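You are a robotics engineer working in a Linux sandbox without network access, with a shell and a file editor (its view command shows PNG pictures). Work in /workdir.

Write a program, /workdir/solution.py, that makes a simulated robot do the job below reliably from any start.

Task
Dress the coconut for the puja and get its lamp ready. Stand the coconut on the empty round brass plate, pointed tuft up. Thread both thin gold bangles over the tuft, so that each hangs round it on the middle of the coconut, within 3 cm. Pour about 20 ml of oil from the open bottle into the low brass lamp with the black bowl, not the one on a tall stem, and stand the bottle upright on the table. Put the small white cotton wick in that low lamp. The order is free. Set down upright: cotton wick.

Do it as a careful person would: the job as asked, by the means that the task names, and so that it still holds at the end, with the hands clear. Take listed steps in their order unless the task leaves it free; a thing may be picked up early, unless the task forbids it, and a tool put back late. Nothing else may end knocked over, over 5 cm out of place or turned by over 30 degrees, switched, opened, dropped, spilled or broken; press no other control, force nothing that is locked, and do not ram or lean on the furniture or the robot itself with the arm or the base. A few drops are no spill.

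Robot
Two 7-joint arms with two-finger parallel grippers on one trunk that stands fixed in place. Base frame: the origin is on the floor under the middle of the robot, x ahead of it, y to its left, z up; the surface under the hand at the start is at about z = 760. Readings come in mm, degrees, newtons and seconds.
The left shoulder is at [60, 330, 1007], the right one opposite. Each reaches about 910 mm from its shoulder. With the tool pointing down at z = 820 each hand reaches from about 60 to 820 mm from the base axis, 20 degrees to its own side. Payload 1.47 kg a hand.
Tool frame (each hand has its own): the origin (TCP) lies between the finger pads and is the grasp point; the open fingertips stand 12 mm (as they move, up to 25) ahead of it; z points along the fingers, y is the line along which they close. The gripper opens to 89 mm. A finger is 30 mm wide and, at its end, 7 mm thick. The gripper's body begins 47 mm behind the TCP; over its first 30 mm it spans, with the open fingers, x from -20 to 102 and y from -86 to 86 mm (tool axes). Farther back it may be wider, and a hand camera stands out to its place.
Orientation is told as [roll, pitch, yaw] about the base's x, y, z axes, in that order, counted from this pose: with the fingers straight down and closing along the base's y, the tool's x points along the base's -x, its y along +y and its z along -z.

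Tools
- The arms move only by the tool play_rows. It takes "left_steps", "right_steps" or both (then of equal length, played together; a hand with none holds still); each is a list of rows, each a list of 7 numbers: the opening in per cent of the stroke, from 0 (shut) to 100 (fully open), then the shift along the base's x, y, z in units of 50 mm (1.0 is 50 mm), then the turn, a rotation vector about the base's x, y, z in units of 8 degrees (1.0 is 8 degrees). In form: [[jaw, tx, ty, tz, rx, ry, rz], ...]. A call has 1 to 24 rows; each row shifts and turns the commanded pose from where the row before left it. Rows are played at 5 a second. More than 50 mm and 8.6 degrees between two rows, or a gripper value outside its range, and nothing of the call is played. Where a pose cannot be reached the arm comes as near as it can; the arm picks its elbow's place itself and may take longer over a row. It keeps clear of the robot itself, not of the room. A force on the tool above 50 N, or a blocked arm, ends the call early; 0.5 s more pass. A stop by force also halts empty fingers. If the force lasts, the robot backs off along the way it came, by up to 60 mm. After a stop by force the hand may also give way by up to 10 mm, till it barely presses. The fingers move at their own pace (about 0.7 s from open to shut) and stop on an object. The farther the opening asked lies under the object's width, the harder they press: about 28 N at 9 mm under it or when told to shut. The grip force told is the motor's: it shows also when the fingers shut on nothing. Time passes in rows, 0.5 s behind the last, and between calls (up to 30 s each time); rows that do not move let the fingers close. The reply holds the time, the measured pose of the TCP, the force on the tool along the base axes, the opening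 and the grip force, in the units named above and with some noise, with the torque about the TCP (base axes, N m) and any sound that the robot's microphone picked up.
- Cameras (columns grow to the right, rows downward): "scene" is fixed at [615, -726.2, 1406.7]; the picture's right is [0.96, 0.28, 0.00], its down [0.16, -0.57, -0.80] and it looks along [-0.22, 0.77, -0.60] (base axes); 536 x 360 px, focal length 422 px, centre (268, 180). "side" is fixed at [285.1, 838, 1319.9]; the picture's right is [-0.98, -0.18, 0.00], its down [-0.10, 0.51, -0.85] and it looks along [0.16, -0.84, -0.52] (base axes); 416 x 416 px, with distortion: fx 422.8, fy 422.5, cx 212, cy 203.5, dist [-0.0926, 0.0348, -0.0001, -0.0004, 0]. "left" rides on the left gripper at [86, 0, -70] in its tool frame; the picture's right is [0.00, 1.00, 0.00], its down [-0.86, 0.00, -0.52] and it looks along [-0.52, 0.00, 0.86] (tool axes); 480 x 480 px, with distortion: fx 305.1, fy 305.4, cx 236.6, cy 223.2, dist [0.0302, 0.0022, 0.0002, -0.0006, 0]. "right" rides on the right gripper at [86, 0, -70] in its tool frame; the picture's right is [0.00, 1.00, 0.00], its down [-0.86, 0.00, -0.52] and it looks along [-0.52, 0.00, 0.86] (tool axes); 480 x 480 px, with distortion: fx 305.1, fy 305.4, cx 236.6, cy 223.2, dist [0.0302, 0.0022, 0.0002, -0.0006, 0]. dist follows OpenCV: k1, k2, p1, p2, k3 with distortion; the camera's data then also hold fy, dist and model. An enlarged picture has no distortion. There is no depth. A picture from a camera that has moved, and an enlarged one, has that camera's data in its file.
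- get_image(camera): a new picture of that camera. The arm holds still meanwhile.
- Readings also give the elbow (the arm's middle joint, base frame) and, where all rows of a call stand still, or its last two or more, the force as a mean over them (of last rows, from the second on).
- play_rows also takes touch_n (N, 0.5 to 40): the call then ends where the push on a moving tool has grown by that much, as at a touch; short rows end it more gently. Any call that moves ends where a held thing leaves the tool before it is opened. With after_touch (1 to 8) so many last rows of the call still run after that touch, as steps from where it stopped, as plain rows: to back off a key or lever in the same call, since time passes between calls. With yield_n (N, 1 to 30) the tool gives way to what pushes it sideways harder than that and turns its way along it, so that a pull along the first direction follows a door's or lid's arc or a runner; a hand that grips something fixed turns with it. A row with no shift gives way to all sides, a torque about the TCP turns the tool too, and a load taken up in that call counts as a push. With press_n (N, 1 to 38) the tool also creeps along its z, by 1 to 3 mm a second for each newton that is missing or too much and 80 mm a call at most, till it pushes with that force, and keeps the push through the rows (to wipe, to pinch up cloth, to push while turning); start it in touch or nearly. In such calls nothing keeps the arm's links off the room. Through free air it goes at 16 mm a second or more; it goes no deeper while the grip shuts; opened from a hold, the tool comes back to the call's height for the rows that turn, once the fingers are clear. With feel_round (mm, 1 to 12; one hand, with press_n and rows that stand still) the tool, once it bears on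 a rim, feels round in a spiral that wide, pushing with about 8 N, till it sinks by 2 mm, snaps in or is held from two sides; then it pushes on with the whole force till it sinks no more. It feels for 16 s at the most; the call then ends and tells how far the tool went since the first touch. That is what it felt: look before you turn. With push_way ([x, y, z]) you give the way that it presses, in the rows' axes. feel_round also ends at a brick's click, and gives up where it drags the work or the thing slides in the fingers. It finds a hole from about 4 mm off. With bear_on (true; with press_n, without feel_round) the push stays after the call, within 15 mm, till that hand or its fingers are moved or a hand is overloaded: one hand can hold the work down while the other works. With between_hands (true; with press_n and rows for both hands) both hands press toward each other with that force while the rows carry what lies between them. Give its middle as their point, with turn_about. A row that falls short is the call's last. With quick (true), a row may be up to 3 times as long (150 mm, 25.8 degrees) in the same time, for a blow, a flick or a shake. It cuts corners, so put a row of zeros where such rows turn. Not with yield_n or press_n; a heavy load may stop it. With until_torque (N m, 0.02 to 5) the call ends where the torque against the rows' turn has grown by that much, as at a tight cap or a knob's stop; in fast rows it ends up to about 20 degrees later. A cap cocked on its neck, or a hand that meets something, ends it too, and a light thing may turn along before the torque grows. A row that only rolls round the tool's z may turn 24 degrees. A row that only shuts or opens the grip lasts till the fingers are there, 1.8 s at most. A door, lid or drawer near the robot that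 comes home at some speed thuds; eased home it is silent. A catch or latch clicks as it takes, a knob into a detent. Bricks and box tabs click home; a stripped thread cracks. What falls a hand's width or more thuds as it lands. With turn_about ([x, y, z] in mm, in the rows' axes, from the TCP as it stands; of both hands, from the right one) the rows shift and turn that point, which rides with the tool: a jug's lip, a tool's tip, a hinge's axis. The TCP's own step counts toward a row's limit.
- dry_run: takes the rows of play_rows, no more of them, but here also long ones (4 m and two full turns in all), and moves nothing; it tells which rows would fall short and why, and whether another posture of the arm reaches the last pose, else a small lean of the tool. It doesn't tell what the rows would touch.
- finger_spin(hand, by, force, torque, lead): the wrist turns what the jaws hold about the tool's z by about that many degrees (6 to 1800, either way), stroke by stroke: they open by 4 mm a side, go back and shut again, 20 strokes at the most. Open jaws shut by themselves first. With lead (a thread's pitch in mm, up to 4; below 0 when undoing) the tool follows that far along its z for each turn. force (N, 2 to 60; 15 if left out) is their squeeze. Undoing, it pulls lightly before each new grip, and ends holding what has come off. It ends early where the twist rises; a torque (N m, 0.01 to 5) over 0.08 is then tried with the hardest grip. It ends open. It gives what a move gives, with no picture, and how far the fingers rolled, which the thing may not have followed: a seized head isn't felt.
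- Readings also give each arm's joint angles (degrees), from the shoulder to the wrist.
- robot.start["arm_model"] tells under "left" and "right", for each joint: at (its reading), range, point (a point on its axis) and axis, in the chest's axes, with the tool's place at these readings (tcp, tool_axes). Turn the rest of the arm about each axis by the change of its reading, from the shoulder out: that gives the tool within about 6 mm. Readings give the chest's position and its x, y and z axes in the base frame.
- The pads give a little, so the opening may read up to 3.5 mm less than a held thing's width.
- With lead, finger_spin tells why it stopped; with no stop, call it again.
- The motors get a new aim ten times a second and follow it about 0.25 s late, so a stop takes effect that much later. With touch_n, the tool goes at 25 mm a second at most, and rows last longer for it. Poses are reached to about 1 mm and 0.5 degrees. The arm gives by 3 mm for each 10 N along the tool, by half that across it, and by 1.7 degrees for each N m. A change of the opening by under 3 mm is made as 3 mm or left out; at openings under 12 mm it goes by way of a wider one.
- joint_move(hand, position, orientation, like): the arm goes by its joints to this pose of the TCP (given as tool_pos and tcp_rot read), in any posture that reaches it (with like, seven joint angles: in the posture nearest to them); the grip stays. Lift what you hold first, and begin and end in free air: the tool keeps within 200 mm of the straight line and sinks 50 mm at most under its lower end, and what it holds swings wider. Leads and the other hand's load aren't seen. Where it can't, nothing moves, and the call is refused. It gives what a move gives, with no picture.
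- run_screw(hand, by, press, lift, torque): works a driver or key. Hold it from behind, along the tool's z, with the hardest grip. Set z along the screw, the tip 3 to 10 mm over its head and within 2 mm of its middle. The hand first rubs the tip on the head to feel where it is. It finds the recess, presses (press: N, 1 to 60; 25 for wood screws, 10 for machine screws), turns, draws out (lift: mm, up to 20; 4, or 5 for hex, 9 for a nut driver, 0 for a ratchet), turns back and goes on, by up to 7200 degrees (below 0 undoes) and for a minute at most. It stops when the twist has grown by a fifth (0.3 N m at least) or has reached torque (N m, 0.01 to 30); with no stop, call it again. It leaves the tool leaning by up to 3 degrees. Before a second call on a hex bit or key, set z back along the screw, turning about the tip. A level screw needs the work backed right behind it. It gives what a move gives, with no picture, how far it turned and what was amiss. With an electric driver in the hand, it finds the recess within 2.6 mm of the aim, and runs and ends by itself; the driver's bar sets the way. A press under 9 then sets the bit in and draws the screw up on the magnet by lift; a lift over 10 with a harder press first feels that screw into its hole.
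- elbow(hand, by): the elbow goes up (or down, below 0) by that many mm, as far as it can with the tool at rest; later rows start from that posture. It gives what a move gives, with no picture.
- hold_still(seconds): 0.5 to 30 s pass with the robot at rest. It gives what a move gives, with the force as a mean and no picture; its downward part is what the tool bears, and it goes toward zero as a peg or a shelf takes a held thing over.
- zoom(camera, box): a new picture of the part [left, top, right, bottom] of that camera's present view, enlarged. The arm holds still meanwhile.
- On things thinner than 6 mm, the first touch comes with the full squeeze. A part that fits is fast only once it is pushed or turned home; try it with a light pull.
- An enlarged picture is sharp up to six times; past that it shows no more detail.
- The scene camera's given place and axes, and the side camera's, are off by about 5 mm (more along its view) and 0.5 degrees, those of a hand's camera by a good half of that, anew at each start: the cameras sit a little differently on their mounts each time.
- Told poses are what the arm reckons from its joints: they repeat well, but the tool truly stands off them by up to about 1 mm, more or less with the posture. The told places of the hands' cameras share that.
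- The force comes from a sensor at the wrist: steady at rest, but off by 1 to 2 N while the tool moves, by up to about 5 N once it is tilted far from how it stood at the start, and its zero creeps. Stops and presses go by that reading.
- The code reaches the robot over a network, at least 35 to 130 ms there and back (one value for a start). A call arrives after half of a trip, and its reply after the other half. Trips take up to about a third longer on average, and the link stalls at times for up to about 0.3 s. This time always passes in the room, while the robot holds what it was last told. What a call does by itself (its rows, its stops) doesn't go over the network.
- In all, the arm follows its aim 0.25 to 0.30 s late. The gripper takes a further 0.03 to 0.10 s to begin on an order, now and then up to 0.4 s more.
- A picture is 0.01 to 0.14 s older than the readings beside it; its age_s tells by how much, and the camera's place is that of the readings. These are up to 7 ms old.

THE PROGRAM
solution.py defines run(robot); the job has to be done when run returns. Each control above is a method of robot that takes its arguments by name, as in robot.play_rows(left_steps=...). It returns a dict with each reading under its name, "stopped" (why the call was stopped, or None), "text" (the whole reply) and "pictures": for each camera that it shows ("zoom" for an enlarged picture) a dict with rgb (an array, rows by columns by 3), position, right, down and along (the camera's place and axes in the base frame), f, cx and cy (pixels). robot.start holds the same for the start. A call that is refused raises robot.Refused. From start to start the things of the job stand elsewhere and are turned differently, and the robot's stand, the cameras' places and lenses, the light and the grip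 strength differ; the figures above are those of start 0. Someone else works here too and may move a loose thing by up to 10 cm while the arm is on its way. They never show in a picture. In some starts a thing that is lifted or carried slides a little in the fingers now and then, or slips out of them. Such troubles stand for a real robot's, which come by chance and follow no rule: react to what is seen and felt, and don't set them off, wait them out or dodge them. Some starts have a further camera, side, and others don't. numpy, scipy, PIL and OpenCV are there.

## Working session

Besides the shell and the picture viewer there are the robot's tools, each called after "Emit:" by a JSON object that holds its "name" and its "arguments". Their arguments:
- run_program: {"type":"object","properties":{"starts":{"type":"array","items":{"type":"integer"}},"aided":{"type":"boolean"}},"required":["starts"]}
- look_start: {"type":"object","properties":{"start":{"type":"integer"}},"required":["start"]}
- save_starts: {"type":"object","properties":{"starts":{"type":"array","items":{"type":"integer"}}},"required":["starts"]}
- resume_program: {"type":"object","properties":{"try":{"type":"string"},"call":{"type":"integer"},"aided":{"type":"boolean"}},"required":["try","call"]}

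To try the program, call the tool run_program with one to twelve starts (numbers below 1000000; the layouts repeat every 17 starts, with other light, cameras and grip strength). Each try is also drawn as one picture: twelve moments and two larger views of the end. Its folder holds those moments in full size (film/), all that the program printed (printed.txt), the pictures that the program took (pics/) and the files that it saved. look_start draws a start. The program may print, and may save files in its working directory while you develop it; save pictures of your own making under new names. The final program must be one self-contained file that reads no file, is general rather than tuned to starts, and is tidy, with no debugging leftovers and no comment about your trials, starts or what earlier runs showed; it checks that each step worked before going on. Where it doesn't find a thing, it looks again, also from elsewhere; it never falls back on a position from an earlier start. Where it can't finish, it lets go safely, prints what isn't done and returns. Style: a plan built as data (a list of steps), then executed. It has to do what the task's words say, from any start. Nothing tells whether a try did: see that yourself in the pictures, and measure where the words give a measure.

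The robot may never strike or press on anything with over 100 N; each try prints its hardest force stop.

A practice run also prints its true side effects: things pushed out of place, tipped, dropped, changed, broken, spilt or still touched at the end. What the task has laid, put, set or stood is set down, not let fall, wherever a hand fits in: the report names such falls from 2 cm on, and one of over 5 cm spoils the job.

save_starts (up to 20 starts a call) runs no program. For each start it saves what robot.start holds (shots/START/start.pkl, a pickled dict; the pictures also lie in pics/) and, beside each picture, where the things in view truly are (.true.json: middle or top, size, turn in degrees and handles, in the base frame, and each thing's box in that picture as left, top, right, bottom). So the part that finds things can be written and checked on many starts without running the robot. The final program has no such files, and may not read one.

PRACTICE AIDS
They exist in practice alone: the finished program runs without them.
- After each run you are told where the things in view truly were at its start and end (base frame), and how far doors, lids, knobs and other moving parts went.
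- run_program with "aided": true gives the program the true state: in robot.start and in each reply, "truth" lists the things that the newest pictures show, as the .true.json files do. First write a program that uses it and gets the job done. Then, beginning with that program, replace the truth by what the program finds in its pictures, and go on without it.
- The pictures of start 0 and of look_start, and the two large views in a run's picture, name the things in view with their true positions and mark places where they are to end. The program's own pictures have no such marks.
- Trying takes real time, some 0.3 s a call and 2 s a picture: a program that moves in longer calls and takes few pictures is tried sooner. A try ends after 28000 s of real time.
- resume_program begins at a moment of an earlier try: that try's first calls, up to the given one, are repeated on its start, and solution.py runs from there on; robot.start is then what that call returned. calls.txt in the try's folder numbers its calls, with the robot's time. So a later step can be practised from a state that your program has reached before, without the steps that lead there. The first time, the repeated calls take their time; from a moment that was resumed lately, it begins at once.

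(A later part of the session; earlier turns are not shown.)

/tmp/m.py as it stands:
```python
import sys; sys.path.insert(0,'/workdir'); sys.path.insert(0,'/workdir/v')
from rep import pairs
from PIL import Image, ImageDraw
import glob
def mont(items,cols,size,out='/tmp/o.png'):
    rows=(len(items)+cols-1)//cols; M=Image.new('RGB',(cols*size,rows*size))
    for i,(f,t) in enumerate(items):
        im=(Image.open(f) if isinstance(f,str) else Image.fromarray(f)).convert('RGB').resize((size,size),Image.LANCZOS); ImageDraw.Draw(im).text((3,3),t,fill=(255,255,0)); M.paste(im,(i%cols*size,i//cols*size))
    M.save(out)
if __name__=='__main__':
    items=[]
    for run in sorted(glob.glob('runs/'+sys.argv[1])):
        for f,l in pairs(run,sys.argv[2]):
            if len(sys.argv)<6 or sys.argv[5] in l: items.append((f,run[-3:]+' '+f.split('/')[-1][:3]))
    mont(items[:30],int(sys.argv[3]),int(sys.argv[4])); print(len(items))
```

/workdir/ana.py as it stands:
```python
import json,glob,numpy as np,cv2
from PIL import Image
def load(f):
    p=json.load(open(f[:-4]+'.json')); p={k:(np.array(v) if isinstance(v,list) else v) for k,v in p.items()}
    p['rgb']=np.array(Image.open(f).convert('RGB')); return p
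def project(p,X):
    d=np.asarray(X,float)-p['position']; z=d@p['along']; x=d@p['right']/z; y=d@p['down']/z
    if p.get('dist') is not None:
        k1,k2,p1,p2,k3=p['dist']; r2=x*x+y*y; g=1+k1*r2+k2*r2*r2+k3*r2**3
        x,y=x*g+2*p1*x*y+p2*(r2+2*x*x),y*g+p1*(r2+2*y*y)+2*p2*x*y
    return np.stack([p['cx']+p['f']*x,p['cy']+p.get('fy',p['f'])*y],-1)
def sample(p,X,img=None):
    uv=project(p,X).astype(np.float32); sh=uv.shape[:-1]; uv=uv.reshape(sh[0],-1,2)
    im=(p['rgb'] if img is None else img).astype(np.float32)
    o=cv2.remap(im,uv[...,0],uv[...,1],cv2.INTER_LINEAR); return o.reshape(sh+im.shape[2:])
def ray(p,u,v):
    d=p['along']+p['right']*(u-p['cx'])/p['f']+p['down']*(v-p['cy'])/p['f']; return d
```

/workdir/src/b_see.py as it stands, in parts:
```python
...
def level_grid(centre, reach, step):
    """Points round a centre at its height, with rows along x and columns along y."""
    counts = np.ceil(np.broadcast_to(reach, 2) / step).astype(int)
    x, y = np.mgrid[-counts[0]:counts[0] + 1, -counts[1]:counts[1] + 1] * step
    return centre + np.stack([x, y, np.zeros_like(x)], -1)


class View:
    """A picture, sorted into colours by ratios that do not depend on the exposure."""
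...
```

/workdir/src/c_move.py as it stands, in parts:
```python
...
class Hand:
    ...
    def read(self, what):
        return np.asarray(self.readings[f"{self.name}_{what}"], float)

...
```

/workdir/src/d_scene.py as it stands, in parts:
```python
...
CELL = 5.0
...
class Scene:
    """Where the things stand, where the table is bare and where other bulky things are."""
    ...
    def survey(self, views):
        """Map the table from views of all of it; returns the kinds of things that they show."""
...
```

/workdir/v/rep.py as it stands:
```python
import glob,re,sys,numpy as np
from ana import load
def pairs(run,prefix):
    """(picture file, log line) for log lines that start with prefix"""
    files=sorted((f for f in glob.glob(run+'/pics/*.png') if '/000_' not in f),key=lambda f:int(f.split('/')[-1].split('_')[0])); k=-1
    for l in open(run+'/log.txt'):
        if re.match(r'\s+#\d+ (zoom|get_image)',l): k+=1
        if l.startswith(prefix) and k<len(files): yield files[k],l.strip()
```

View /tmp/o.png

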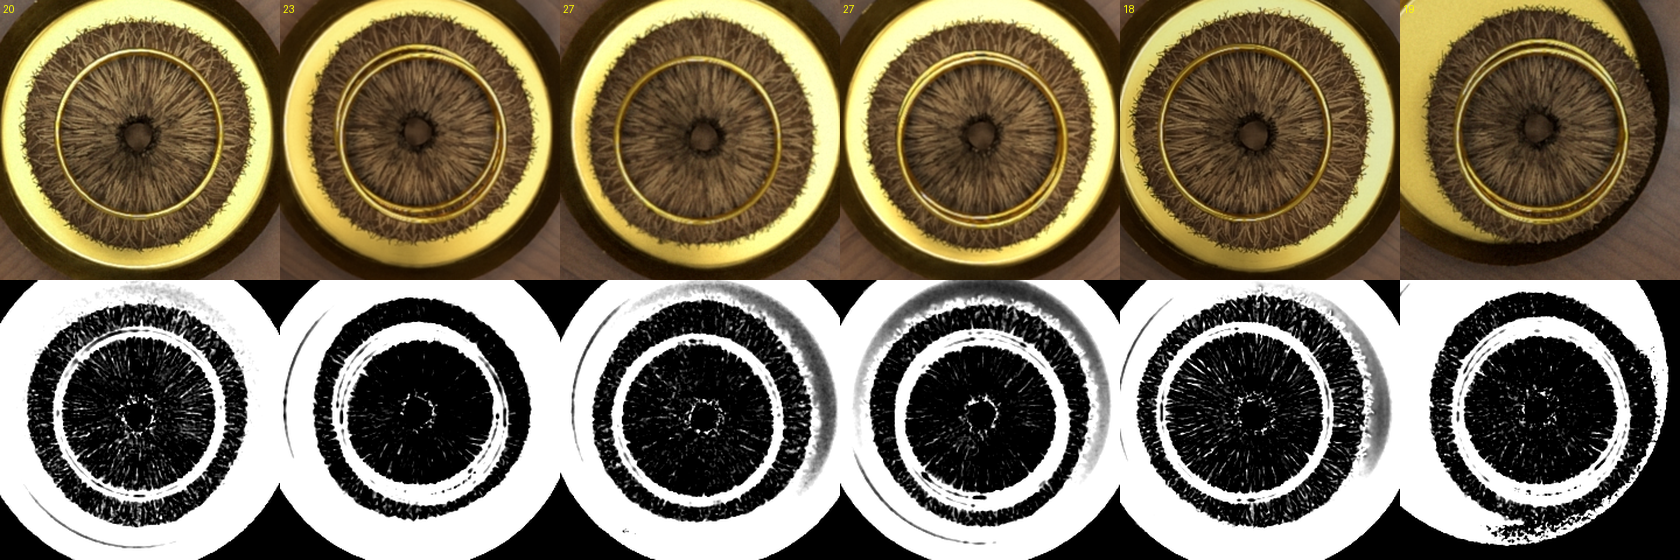

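```bash
cd /workdir && f(){ awk '/^cradle \[/{n++} n=='$2'{print} n=='$2' && /^(SETBACK|plate \[)/{exit}' runs/013_start$1/log.txt | sed -E 's/array//g; s/Sighting\(score=(....)[0-9]*/\1/g; s/ +/ /g' | cut -c1-$3; }; echo 18; f 18 1 260; echo 28; f 28 1 330; echo 28-4; f 28 4 260 | head -12; echo 25;  f 25 1 150 | grep -v "^ #" | awk '!/^cradle [0-9]/ || NR%3==0'; echo 19;  f 19 1 150 | grep -v "^ #"| awk '!/^cradle [0-9]/ || NR%3==0'
```

```text
18
cradle [(50, 47.7), (60, 36.6), (70, 26.7), (80, 18.7), (90, 22.2), (100, 34.2), (110, 47.9), (120, 63.2), (130, 87.0)]
 #228 t260.2 24 l [583.8, 476.7, 965.5] F [0.4, -0.2, 0.8] w 88.9 J [-7, 48, -46, 68, 64, 119, -140] r [568.2, 296.0, 965.4] F [0.8, -0.2, -0.2] w 88.9 J [45, 48, 1, 65, 55, 37, -76]
 #229 t261.8 5 l [582.6, 461.1, 915.1] F [0.4, -0.3, 0.4] w 88.9 J [-3, 49, -47, 75, 64, 114, -145] r [569.4, 310.4, 915.6] F [0.8, -0.3, -0.3] w 88.9 J [46, 54, 1, 62, 58, 34, -80]
 #230 get_image left
confirm coconut [576.5 386. 760. ] [0.63, at=([584., 379., 760.]))]
 #231 get_image right
confirm coconut [584. 379. 760.] [0.40, at=([581., 385., 760.]))]
 #232 t267.6 19 l [589.3, 457.9, 807.3] F [0.0, -1.1, 1.0] w 88.9 J [-4, 58, -43, 76, 67, 106, -151] r [575.0, 306.8, 806.6] F [0.6, -0.3, -0.8] w 88.9 J [43, 66, 7, 58, 61, 29, -90] STOP stopped in row 18 (left hand): the force on the tool changed by as much 
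 #233 t269.6 7 l [591.9, 487.3, 809.4] F [-0.9, -4.0, 4.1] w 88.9 J [-9, 62, -42, 69, 66, 109, -150] r [572.9, 274.9, 807.3] F [0.6, -0.5, -0.6] w 88.9 J [39, 60, 10, 68, 65, 27, -97]
 #234 t272.2 10 l [591.5, 489.8, 965.3] F [0.3, -0.4, 0.7] w 88.9 J [-12, 50, -43, 61, 64, 121, -138] r [572.4, 274.8, 965.6] F [0.9, -0.4, -0.9] w 88.9 J [42, 45, 4, 70, 54, 36, -79]
SETBACK stand the coconut on the plate stopped in row 18 (left hand): the force on the tool changed by as much as was asked; the commanded pose now lies on the row's line, as far along as the tool got
28
cradle [(50, 34.4), (60, 36.8), (70, 32.8), (80, 52.2), (90, 58.2), (100, 54.5), (110, 37.4), (120, 51.9), (130, 67.7)]
 #242 t273.4 24 l [626.1, 397.4, 968.1] F [0.4, -0.1, 0.4] w 88.9 J [-20, 64, -8, 27, 44, 126, -128] r [525.6, 238.2, 970.5] F [-1.1, 0.6, 0.5] w 88.4 J [-121, -30, 175, 99, 49, 0, -46] left hand out of reach, approached as far as the arm can: row 24 (row 24: the arm is stretched; short by 3.0 mm and 3.0 degrees)
SETBACK stand the coconut on the plate a pose is out of reach
28-4
cradle [(50, 34.3), (60, 36.2), (70, 31.8), (80, 52.2), (90, 59.1), (100, 53.7), (110, 37.4), (120, 51.9), (130, 67.7)]
 #270 t331.9 24 l [625.9, 397.1, 967.7] F [0.6, 0.0, 0.2] w 88.9 J [-34, 68, 51, 31, -2, 119, -115] r [525.1, 239.2, 969.9] F [-0.9, 1.0, 0.3] w 88.4 J [-102, -34, 153, 95, 74, 9, -62]
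 #271 t333.3 3 l [622.7, 396.5, 965.8] F [0.6, -0.2, 0.1] w 88.9 J [-34, 67, 48, 31, 0, 120, -117] r [529.4, 257.0, 964.7] F [-1.4, 1.0, 0.4] w 88.4 J [-102, -38, 151, 90, 77, 12, -64]
 #272 t335.1 5 l [616.0, 385.4, 917.2] F [0.4, 0.1, 0.5] w 88.9 J [-42, 62, 48, 53, 0, 106, -120] r [538.5, 268.9, 914.5] F [-1.2, 1.0, 0.5] w 88.4 J [-103, -46, 151, 84, 88, 12, -72]
 #273 get_image left
confirm coconut [581.5 329.5 760. ] [0.52, at=([581. , 322.5, 760. ]))]
 #274 get_image right
confirm coconut [581. 322.5 760. ] [0.55, at=([584.5, 329. , 760. ]))]
 #275 t341.4 19 l [617.6, 381.2, 802.7] F [0.5, 0.1, 0.4] w 88.9 J [-41, 70, 45, 58, -3, 96, -125] r [539.8, 265.2, 799.9] F [-0.9, 1.3, 0.5] w 88.4 J [-102, -60, 148, 78, 119, 15, -95]
 #277 t344.5 7 l [604.3, 363.0, 802.2] F [-0.2, 1.9, 0.3] w 88.9 J [-44, 66, 46, 67, -2, 91, -125] r [553.4, 283.9, 799.8] F [-1.2, 1.1, 0.7] w 88.4 J [-104, -64, 148, 72, 111, 14, -86]
cradle 33 [(([604.3, 363. , 802.2]), ([-0.6, 1.8, -0. ])), (([553.4, 283.9, 799.8]), ([-0.1, -0.2, 0.2]))]
 #278 t346.3 2 l [603.7, 361.5, 802.1] F [0.2, 0.7, 0.3] w 88.9 J [-44, 66, 46, 68, -2, 90, -125] r [553.5, 284.9, 800.1] F [-0.7, -0.6, 0.6] w 88.9 J [-104, -64, 148, 72, 111, 14, -85]
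25
cradle [(50, 44.5), (60, 33.9), (70, 23.0), (80, 1.8), (90, 0.1), (100, 3.2), (110, 2.0), (120, 27.6), (130, 53.7)]
confirm coconut [531. 200. 760.] [0.46, at=([530.5, 199. , 760. ]))]
confirm coconut [530.5 199. 760. ] [0.51, at=([526. , 203.5, 760. ]))]
cradle 30.0 [(([528. , 250. , 800.2]), ([-0.1, -0. , 0.2])), (([528.2, 152.5, 800.6]), ([ 1.1, -1.6, -0.6]))]
cradle 25.5 [(([528. , 245.4, 800. ]), ([-0.7, 0.6, -0.1])), (([527.9, 157.5, 800.7]), ([ 1.6, -1.4, -0.5]))]
cradle 21.0 [(([528.4, 245.2, 800. ]), ([-1.7, 7.6, 0.1])), (([529. , 158.5, 800.4]), ([-0. , -6.7, -0.1]))]
cradle 18.0 [(([529.3, 245.1, 835. ]), ([ 0.5, 10.4, -2.9])), (([529.9, 158.8, 833.5]), ([ -0.8, -10.8, -2.9]))]
plate under [496. 29. 760.] [0.21, at=([497., 33., 760.])), 0.23, at=([492., 30., 760.]))]
cradle 18.0 [(([496.7, 72.4, 817.9]), ([-1.4, 11.4, -3.4])), (([497.1, -13.4, 820. ]), ([ 1.3, -11.3, -2. ]))]
cradle 18.0 [(([496.6, 72.6, 811.6]), ([-0.4, 11. , -3.6])), (([496.9, -13.3, 814.1]), ([ 0.3, -11.9, -2.1]))]
cradle 18.0 [(([496.8, 72.1, 805.5]), ([-1. , 11.2, -3.5])), (([496.9, -13.7, 808.2]), ([ 0.9, -11.1, -1.9]))]
plate [(0.63, [496.0, 32.0]), (0.58, [496.0, 33.0])]
19
cradle [(50, 28.4), (60, 15.4), (70, 4.5), (80, 2.0), (90, 0.1), (100, 1.0), (110, 14.8), (120, 30.4), (130, 53.1)]
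confirm coconut [581. 201. 760.] [0.44, at=([580.5, 198.5, 760. ]))]
confirm coconut [580.5 198.5 760. ] [0.48, at=([579.5, 204. , 760. ]))]
cradle 30.0 [(([579.5, 249.2, 799.7]), ([-0.1, -0.1, 0.3])), (([579.9, 153.2, 800.8]), ([-0.4, -0.4, 0.1]))]
cradle 25.5 [(([579.1, 244.1, 799.9]), ([-0. , -0.1, 0.1])), (([580.3, 157.1, 801.2]), ([ 1.4, -0.9, 0.2]))]
cradle 21.0 [(([579.5, 244.1, 799.9]), ([-0.4, 6. , -0.5])), (([580.7, 158.1, 800.7]), ([-1.2, -7.1, 1.7]))]
cradle 18.0 [(([580. , 243.7, 835.9]), ([ 1.1, 10. , -1.2])), (([581.6, 158.4, 831.4]), ([ -0.4, -10. , -4. ]))]
plate under [546.5 30.5 760. ] [0.22, at=([545.5, 32.5, 760. ])), 0.24, at=([545.5, 30.5, 760. ]))]
cradle 18.0 [(([546.8, 73. , 819.1]), ([-0.3, 9.5, -2.1])), (([548.1, -12.7, 818.7]), ([-0.2, -9.8, -2.3]))]
cradle 18.0 [(([546.9, 72.9, 812.7]), ([-0.4, 9.7, -2. ])), (([548.4, -12.8, 812.4]), ([ 0.6, -9.9, -2.4]))]
cradle 18.0 [(([546.6, 72.4, 806.6]), ([-0.1, 9.8, -2.2])), (([547.7, -13.1, 806.4]), ([ 0.6, -9.3, -3. ]))]
plate [(0.66, [544.0, 32.0]), (0.57, [548.0, 32.0])]
```

```bash
cd /workdir && for s in 17 18 19 20 21 22 23 24 25 26 27 28; do echo "$s $(awk '/^plate under/{f=1} f && /^cradle [0-9]/{print} f && /^plate \[/{exit}' runs/013_start$s/log.txt | python3 -c "
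import sys,re
for l in sys.stdin:
    v=[float(x) for x in re.findall(r'-?\d+\.\d*',l)]
    print(f'{(v[3]+v[9])/2:.0f}:{-(v[6]+v[12]):.1f}',end=' ')
print('r',v[0],'sq',round((v[5]-v[11])/2,1))")"; done; awk '/^plate under/{f=1} f{print} f && /^plate \[/{exit}' runs/013_start19/log.txt | tail -9 | sed -E 's/array//g; s/J \[[^]]*\]//g;s/ +/ /g' | cut -c1-200; grep -v "^    " runs/013_start25/log.txt | grep -B4 "not on the middle" | cut -c1-140;  grep -B14 "did not reach the table" runs/013_start23/log.txt | cut -c1-170 | tail -8
```

```text
17 819:4.8 817:4.7 815:5.4 813:5.0 810:4.7 809:4.9 806:5.0 805:4.8 804:0.9 804:-6.2 r 18.0 sq 8.9
18 819:5.1 817:4.9 816:5.3 813:5.3 811:4.9 809:4.8 807:5.3 805:5.2 804:0.8 r 18.0 sq 6.7
19 819:4.4 817:4.7 814:4.6 813:4.4 810:4.7 808:4.9 806:5.2 804:3.8 804:-0.4 r 18.0 sq 10.4
20 818:5.0 816:5.2 814:4.9 812:5.0 810:4.9 808:5.6 806:4.9 805:1.2 805:-4.3 r 18.0 sq 10.7
21 819:4.8 817:4.9 815:5.0 813:5.1 811:4.8 809:4.5 807:4.7 805:4.5 804:-1.0 r 19.5 sq 10.9
22 819:5.3 817:5.4 814:5.4 813:5.2 811:5.2 809:5.2 806:5.2 805:5.4 805:-2.6 r 19.5 sq 11.4
23 818:5.4 816:5.2 814:5.4 812:5.5 810:5.5 808:5.2 806:5.8 805:3.0 804:-2.6 r 16.5 sq 10.6
24 819:5.2 817:5.1 815:4.9 813:4.8 810:4.8 808:4.6 807:4.9 805:3.4 805:-2.2 r 19.5 sq 11.5
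25 819:5.4 817:5.6 815:5.6 813:5.7 811:5.4 809:5.1 807:5.4 805:5.1 805:-0.0 r 18.0 sq 11.4
26 819:5.5 817:5.3 814:5.1 812:5.3 810:5.5 808:5.5 806:5.5 805:4.5 804:0.8 r 19.5 sq 8.3
27 818:5.1 816:4.9 814:4.8 813:4.9 810:4.9 809:4.7 806:4.9 805:1.9 805:-3.7 r 18.0 sq 11.2
28 819:5.6 817:5.3 816:5.5 813:5.6 811:5.5 809:5.4 807:5.4 805:4.2 805:-0.0 r 24.0 sq 7.5
cradle 18.0 [(([546.8, 72.6, 804.7]), ([-0.2, 9.3, -1.2])), (([548.2, -13. , 804.1]), ([-0.1, -9.5, -2.6]))]
 #245 t292.7 2 l [546.9, 73.1, 804.2] F [-0.9, 10.7, 1.1] w 89.1 r [548.3, -12.5, 804.1] F [-1.0, -10.0, -0.4] w 89.1 
cradle 18.0 [(([546.9, 73.1, 804.2]), ([-0.9, 10.8, 0.7])), (([548.3, -12.5, 804.1]), ([-0.2, -9.9, -0.3]))]
 #246 t294.9 7 l [545.6, 97.5, 804.3] F [0.2, -0.2, 0.3] w 88.7 r [546.4, -37.5, 805.2] F [-0.7, 0.2, -0.1] w 88.4 
 #247 t297.6 11 l [545.1, 97.3, 966.0] F [0.4, -0.4, 0.6] w 88.7 r [545.9, -36.9, 966.6] F [-0.7, 0.5, -0.5] w 88.4 
 #248 t302.3 20 l [372.9, 272.3, 1143.0] F [0.8, 0.1, 0.5] w 88.7 r [371.5, -273.2, 1143.7] F [-0.5, 0.1, -0.1] w 88.7 
 #249 get_image left
 #250 get_image right
plate [(0.66, [544.0, 32.0]), (0.57, [548.0, 32.0])]
edge 315.0
confirm coconut [501.  15. 760.] [Sighting(score=0.7939481139183044, at=array([495.5,  -2. , 760. ]))]
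spokes 2.9848478
confirm plate [496.5  31.5 760. ] [Sighting(score=0.6850732564926147, at=array([496.5,  29.5, 760. ]))]
SETBACK stand the coconut on the plate the coconut is not on the middle of the plate
     #290 zoom right
confirm bangle [ 420. -222.  760.] [Sighting(score=0.4207974076271057, at=array([ 417. , -220.5,  760. ]))]
    #291 t387.6 9 r [412.3, -210.4, 834.5] F [0.3, 0.0, 0.3] w 89.0 J [-14, -7, 33, 148, 7, 38, -4]
     #292 zoom right
confirm bangle [ 417.  -220.5  760. ] [Sighting(score=0.34001487493515015, at=array([ 419.5, -219.5,  760. ]))]
    #293 t389.5 5 r [414.7, -209.6, 787.5] F [0.1, 0.2, 0.4] w 89.0 J [-15, 3, 33, 149, -2, 28, 3]
    #294 t392.1 16 r [414.8, -209.7, 776.3] F [0.5, -0.2, 1.1] w 89.0 J [-15, 5, 32, 149, -5, 26, 5] STOP stopped in row 10 (right hand): the force on the tool changed by
SETBACK thread the second bangle the fingers did not reach the table
```

```bash
cd /workdir && ls runs/013_start18/film runs/013_start18/pics | grep -v json | tr '\n' ' ' | cut -c1-400; cat > /tmp/c8.py <<'E'
import sys; sys.path.insert(0,'/workdir'); sys.path.insert(0,'/workdir/v'); sys.path.insert(0,'/tmp')
from ana import *
from m import mont
exec(''.join(open(f'src/{n}.py').read() for n in ('a_head','b_see','c_move','d_scene')))
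dbg=lambda *a:None
it=[]
for s in (18,28,26):
    run=f'runs/013_start{s}'
    fs=[[f for f in sorted(glob.glob(f'{run}/pics/*_{h}.png')) if abs(load(f)['position'][2]-1250)<5][0] for h in('left','right')]
    S=Scene(); S.survey([View(load(f)) for f in fs])
    g=level_grid(np.array([580,380,760.]),250,1)[::-1,::-1]; im=sample(load(fs[0]),g).astype(np.uint8).copy()
    cell=np.clip(np.round((g-S.cells[0,0])[...,:2]/CELL).astype(int),0,np.subtract(S.free.shape,1))
    fr=S.free[cell[...,0],cell[...,1]]; im[(fr>0)&(fr<6)]=(0,255,0)
    it.append((im,str(s)))
mont(it,3,500)
E
python3 /tmp/c8.py; grep -h -A0 "^cradle \[" runs/013_start18/log.txt; python3 - <<'E'
import json,glob
for f in glob.glob('/workdir/shots/6/pics/*.true.json'):
    for t in json.load(open(f))['things']:
        if 'cash' in t['name']: print(t)
E
```

```text
runs/013_start18/film: 00_0s.png 01_28s.png 02_59s.png 03_80s.png 04_100s.png 05_130s.png 06_182s.png 07_227s.png 08_297s.png 09_378s.png 10_524s.png 11_588s.png  runs/013_start18/pics: 000_left.png 000_right.png 000_scene.png 000_side.png 004_left.png 005_right.png 008_zoom.png 010_zoom.png 016_right.png 019_right.png 022_right.png 023_right.png 027_zoom.png 094_right.png 099_right.png 100_zoom.p
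cradle [(50, 47.7), (60, 36.6), (70, 26.7), (80, 18.7), (90, 22.2), (100, 34.2), (110, 47.9), (120, 63.2), (130, 87.0)]
--
cradle [(50, 47.5), (60, 36.8), (70, 27.1), (80, 18.9), (90, 22.2), (100, 34.3), (110, 48.2), (120, 63.6), (130, 87.6)]
{'name': 'cash box lock', 'centre': [702.0, 605.0, 826.0], 'handles': [[704.0, 605.0, 864.0]], 'moves': 'turns', 'axis': [0.0, 0.0, 1.0], 'pivot': [704.0, 605.0, 846.0], 'now': 0.0, 'shut_open': [0.0, 90.0]}
{'name': 'cash box lid', 'centre': [746.0, 605.0, 840.0], 'handles': [[750.0, 605.0, 869.0]], 'moves': 'turns', 'axis': [0.0, 1.0, 0.0], 'pivot': [822.0, 605.0, 820.0], 'now': -0.0, 'shut_open': [0.0, 105.0], 'box': [64, 386, 160, 420]}
{'name': 'cash box', 'centre': [745.0, 605.0, 790.0], 'size': [200.0, 150.0, 60.0], 'yaw': -90.0, 'tilt': 0, 'foot_top_z': [760.0, 820.0]}
{'name': 'cash box lock', 'centre': [702.0, 605.0, 826.0], 'handles': [[704.0, 605.0, 864.0]], 'moves': 'turns', 'axis': [0.0, 0.0, 1.0], 'pivot': [704.0, 605.0, 846.0], 'now': 0.0, 'shut_open': [0.0, 90.0]}
{'name': 'cash box lid', 'centre': [746.0, 605.0, 840.0], 'handles': [[750.0, 605.0, 869.0]], 'moves': 'turns', 'axis': [0.0, 1.0, 0.0], 'pivot': [822.0, 605.0, 820.0], 'now': -0.0, 'shut_open': [0.0, 105.0], 'box': [260, 354, 273, 360]}
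{'name': 'cash box', 'centre': [745.0, 605.0, 790.0], 'size': [200.0, 150.0, 60.0], 'yaw': -90.0, 'tilt': 0, 'foot_top_z': [760.0, 820.0]}
{'name': 'cash box lock', 'centre': [702.0, 605.0, 826.0], 'handles': [[704.0, 605.0, 864.0]], 'moves': 'turns', 'axis': [0.0, 0.0, 1.0], 'pivot': [704.0, 605.0, 846.0], 'now': 0.0, 'shut_open': [0.0, 90.0]}
{'name': 'cash box lid', 'centre': [746.0, 605.0, 840.0], 'handles': [[750.0, 605.0, 869.0]], 'moves': 'turns', 'axis': [0.0, 1.0, 0.0], 'pivot': [822.0, 605.0, 820.0], 'now': -0.0, 'shut_open': [0.0, 105.0]}
{'name': 'cash box', 'centre': [745.0, 605.0, 790.0], 'size': [200.0, 150.0, 60.0], 'yaw': -90.0, 'tilt': 0, 'foot_top_z': [760.0, 820.0]}
{'name': 'cash box lock', 'centre': [702.0, 605.0, 826.0], 'handles': [[704.0, 605.0, 864.0]], 'moves': 'turns', 'axis': [0.0, 0.0, 1.0], 'pivot': [704.0, 605.0, 846.0], 'now': 0.0, 'shut_open': [0.0, 90.0], 'box': [178, 342, 194, 353]}
{'name': 'cash box lid', 'centre': [746.0, 605.0, 840.0], 'handles': [[750.0, 605.0, 869.0]], 'moves': 'turns', 'axis': [0.0, 1.0, 0.0], 'pivot': [822.0, 605.0, 820.0], 'now': -0.0, 'shut_open': [0.0, 105.0], 'box': [115, 314, 265, 398]}
{'name': 'cash box', 'centre': [745.0, 605.0, 790.0], 'size': [200.0, 150.0, 60.0], 'yaw': -90.0, 'tilt': 0, 'foot_top_z': [760.0, 820.0], 'box': [121, 284, 262, 315]}
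```

View /tmp/o.png

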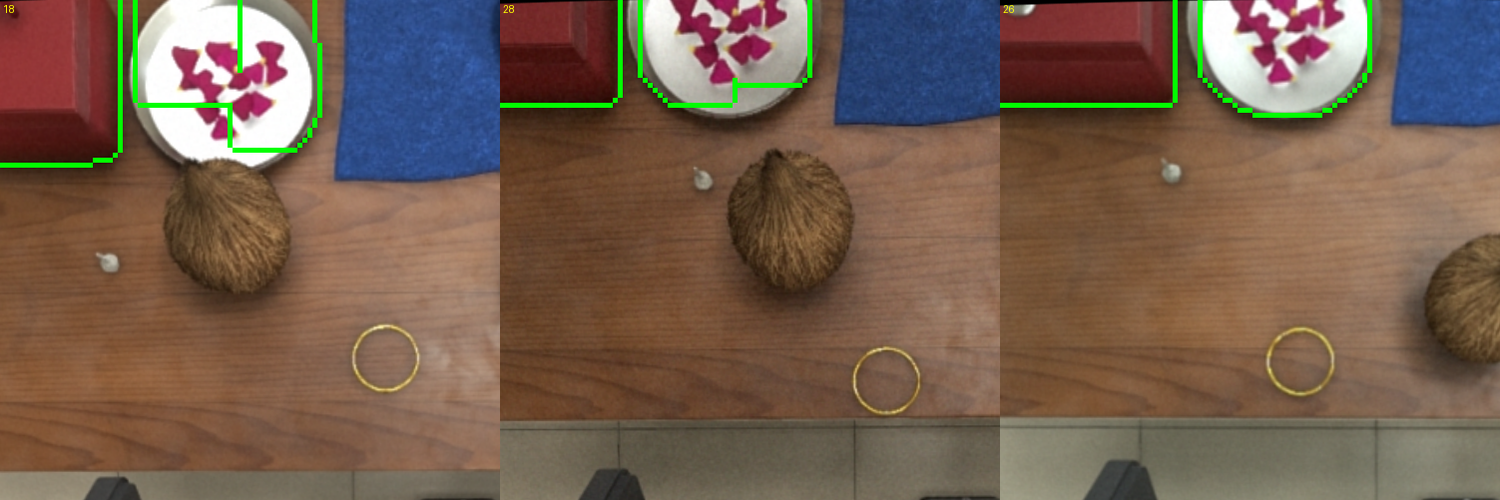

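```bash
cd /workdir && cat > /tmp/c9.py <<'E'
import sys; sys.path.insert(0,'/workdir'); sys.path.insert(0,'/workdir/v'); sys.path.insert(0,'/tmp')
from ana import *
from m import mont
it=[]
for s in (22,25):
  for h in('left','right'):
    run=f'runs/013_start{s}'
    f=[f for f in sorted(glob.glob(f'{run}/pics/*_{h}.png')) if abs(load(f)['position'][2]-1250)<5][0]
    it.append((f,str(s)))
mont(it,4,480)
E
python3 /tmp/c9.py
```

```text
(no output)
```

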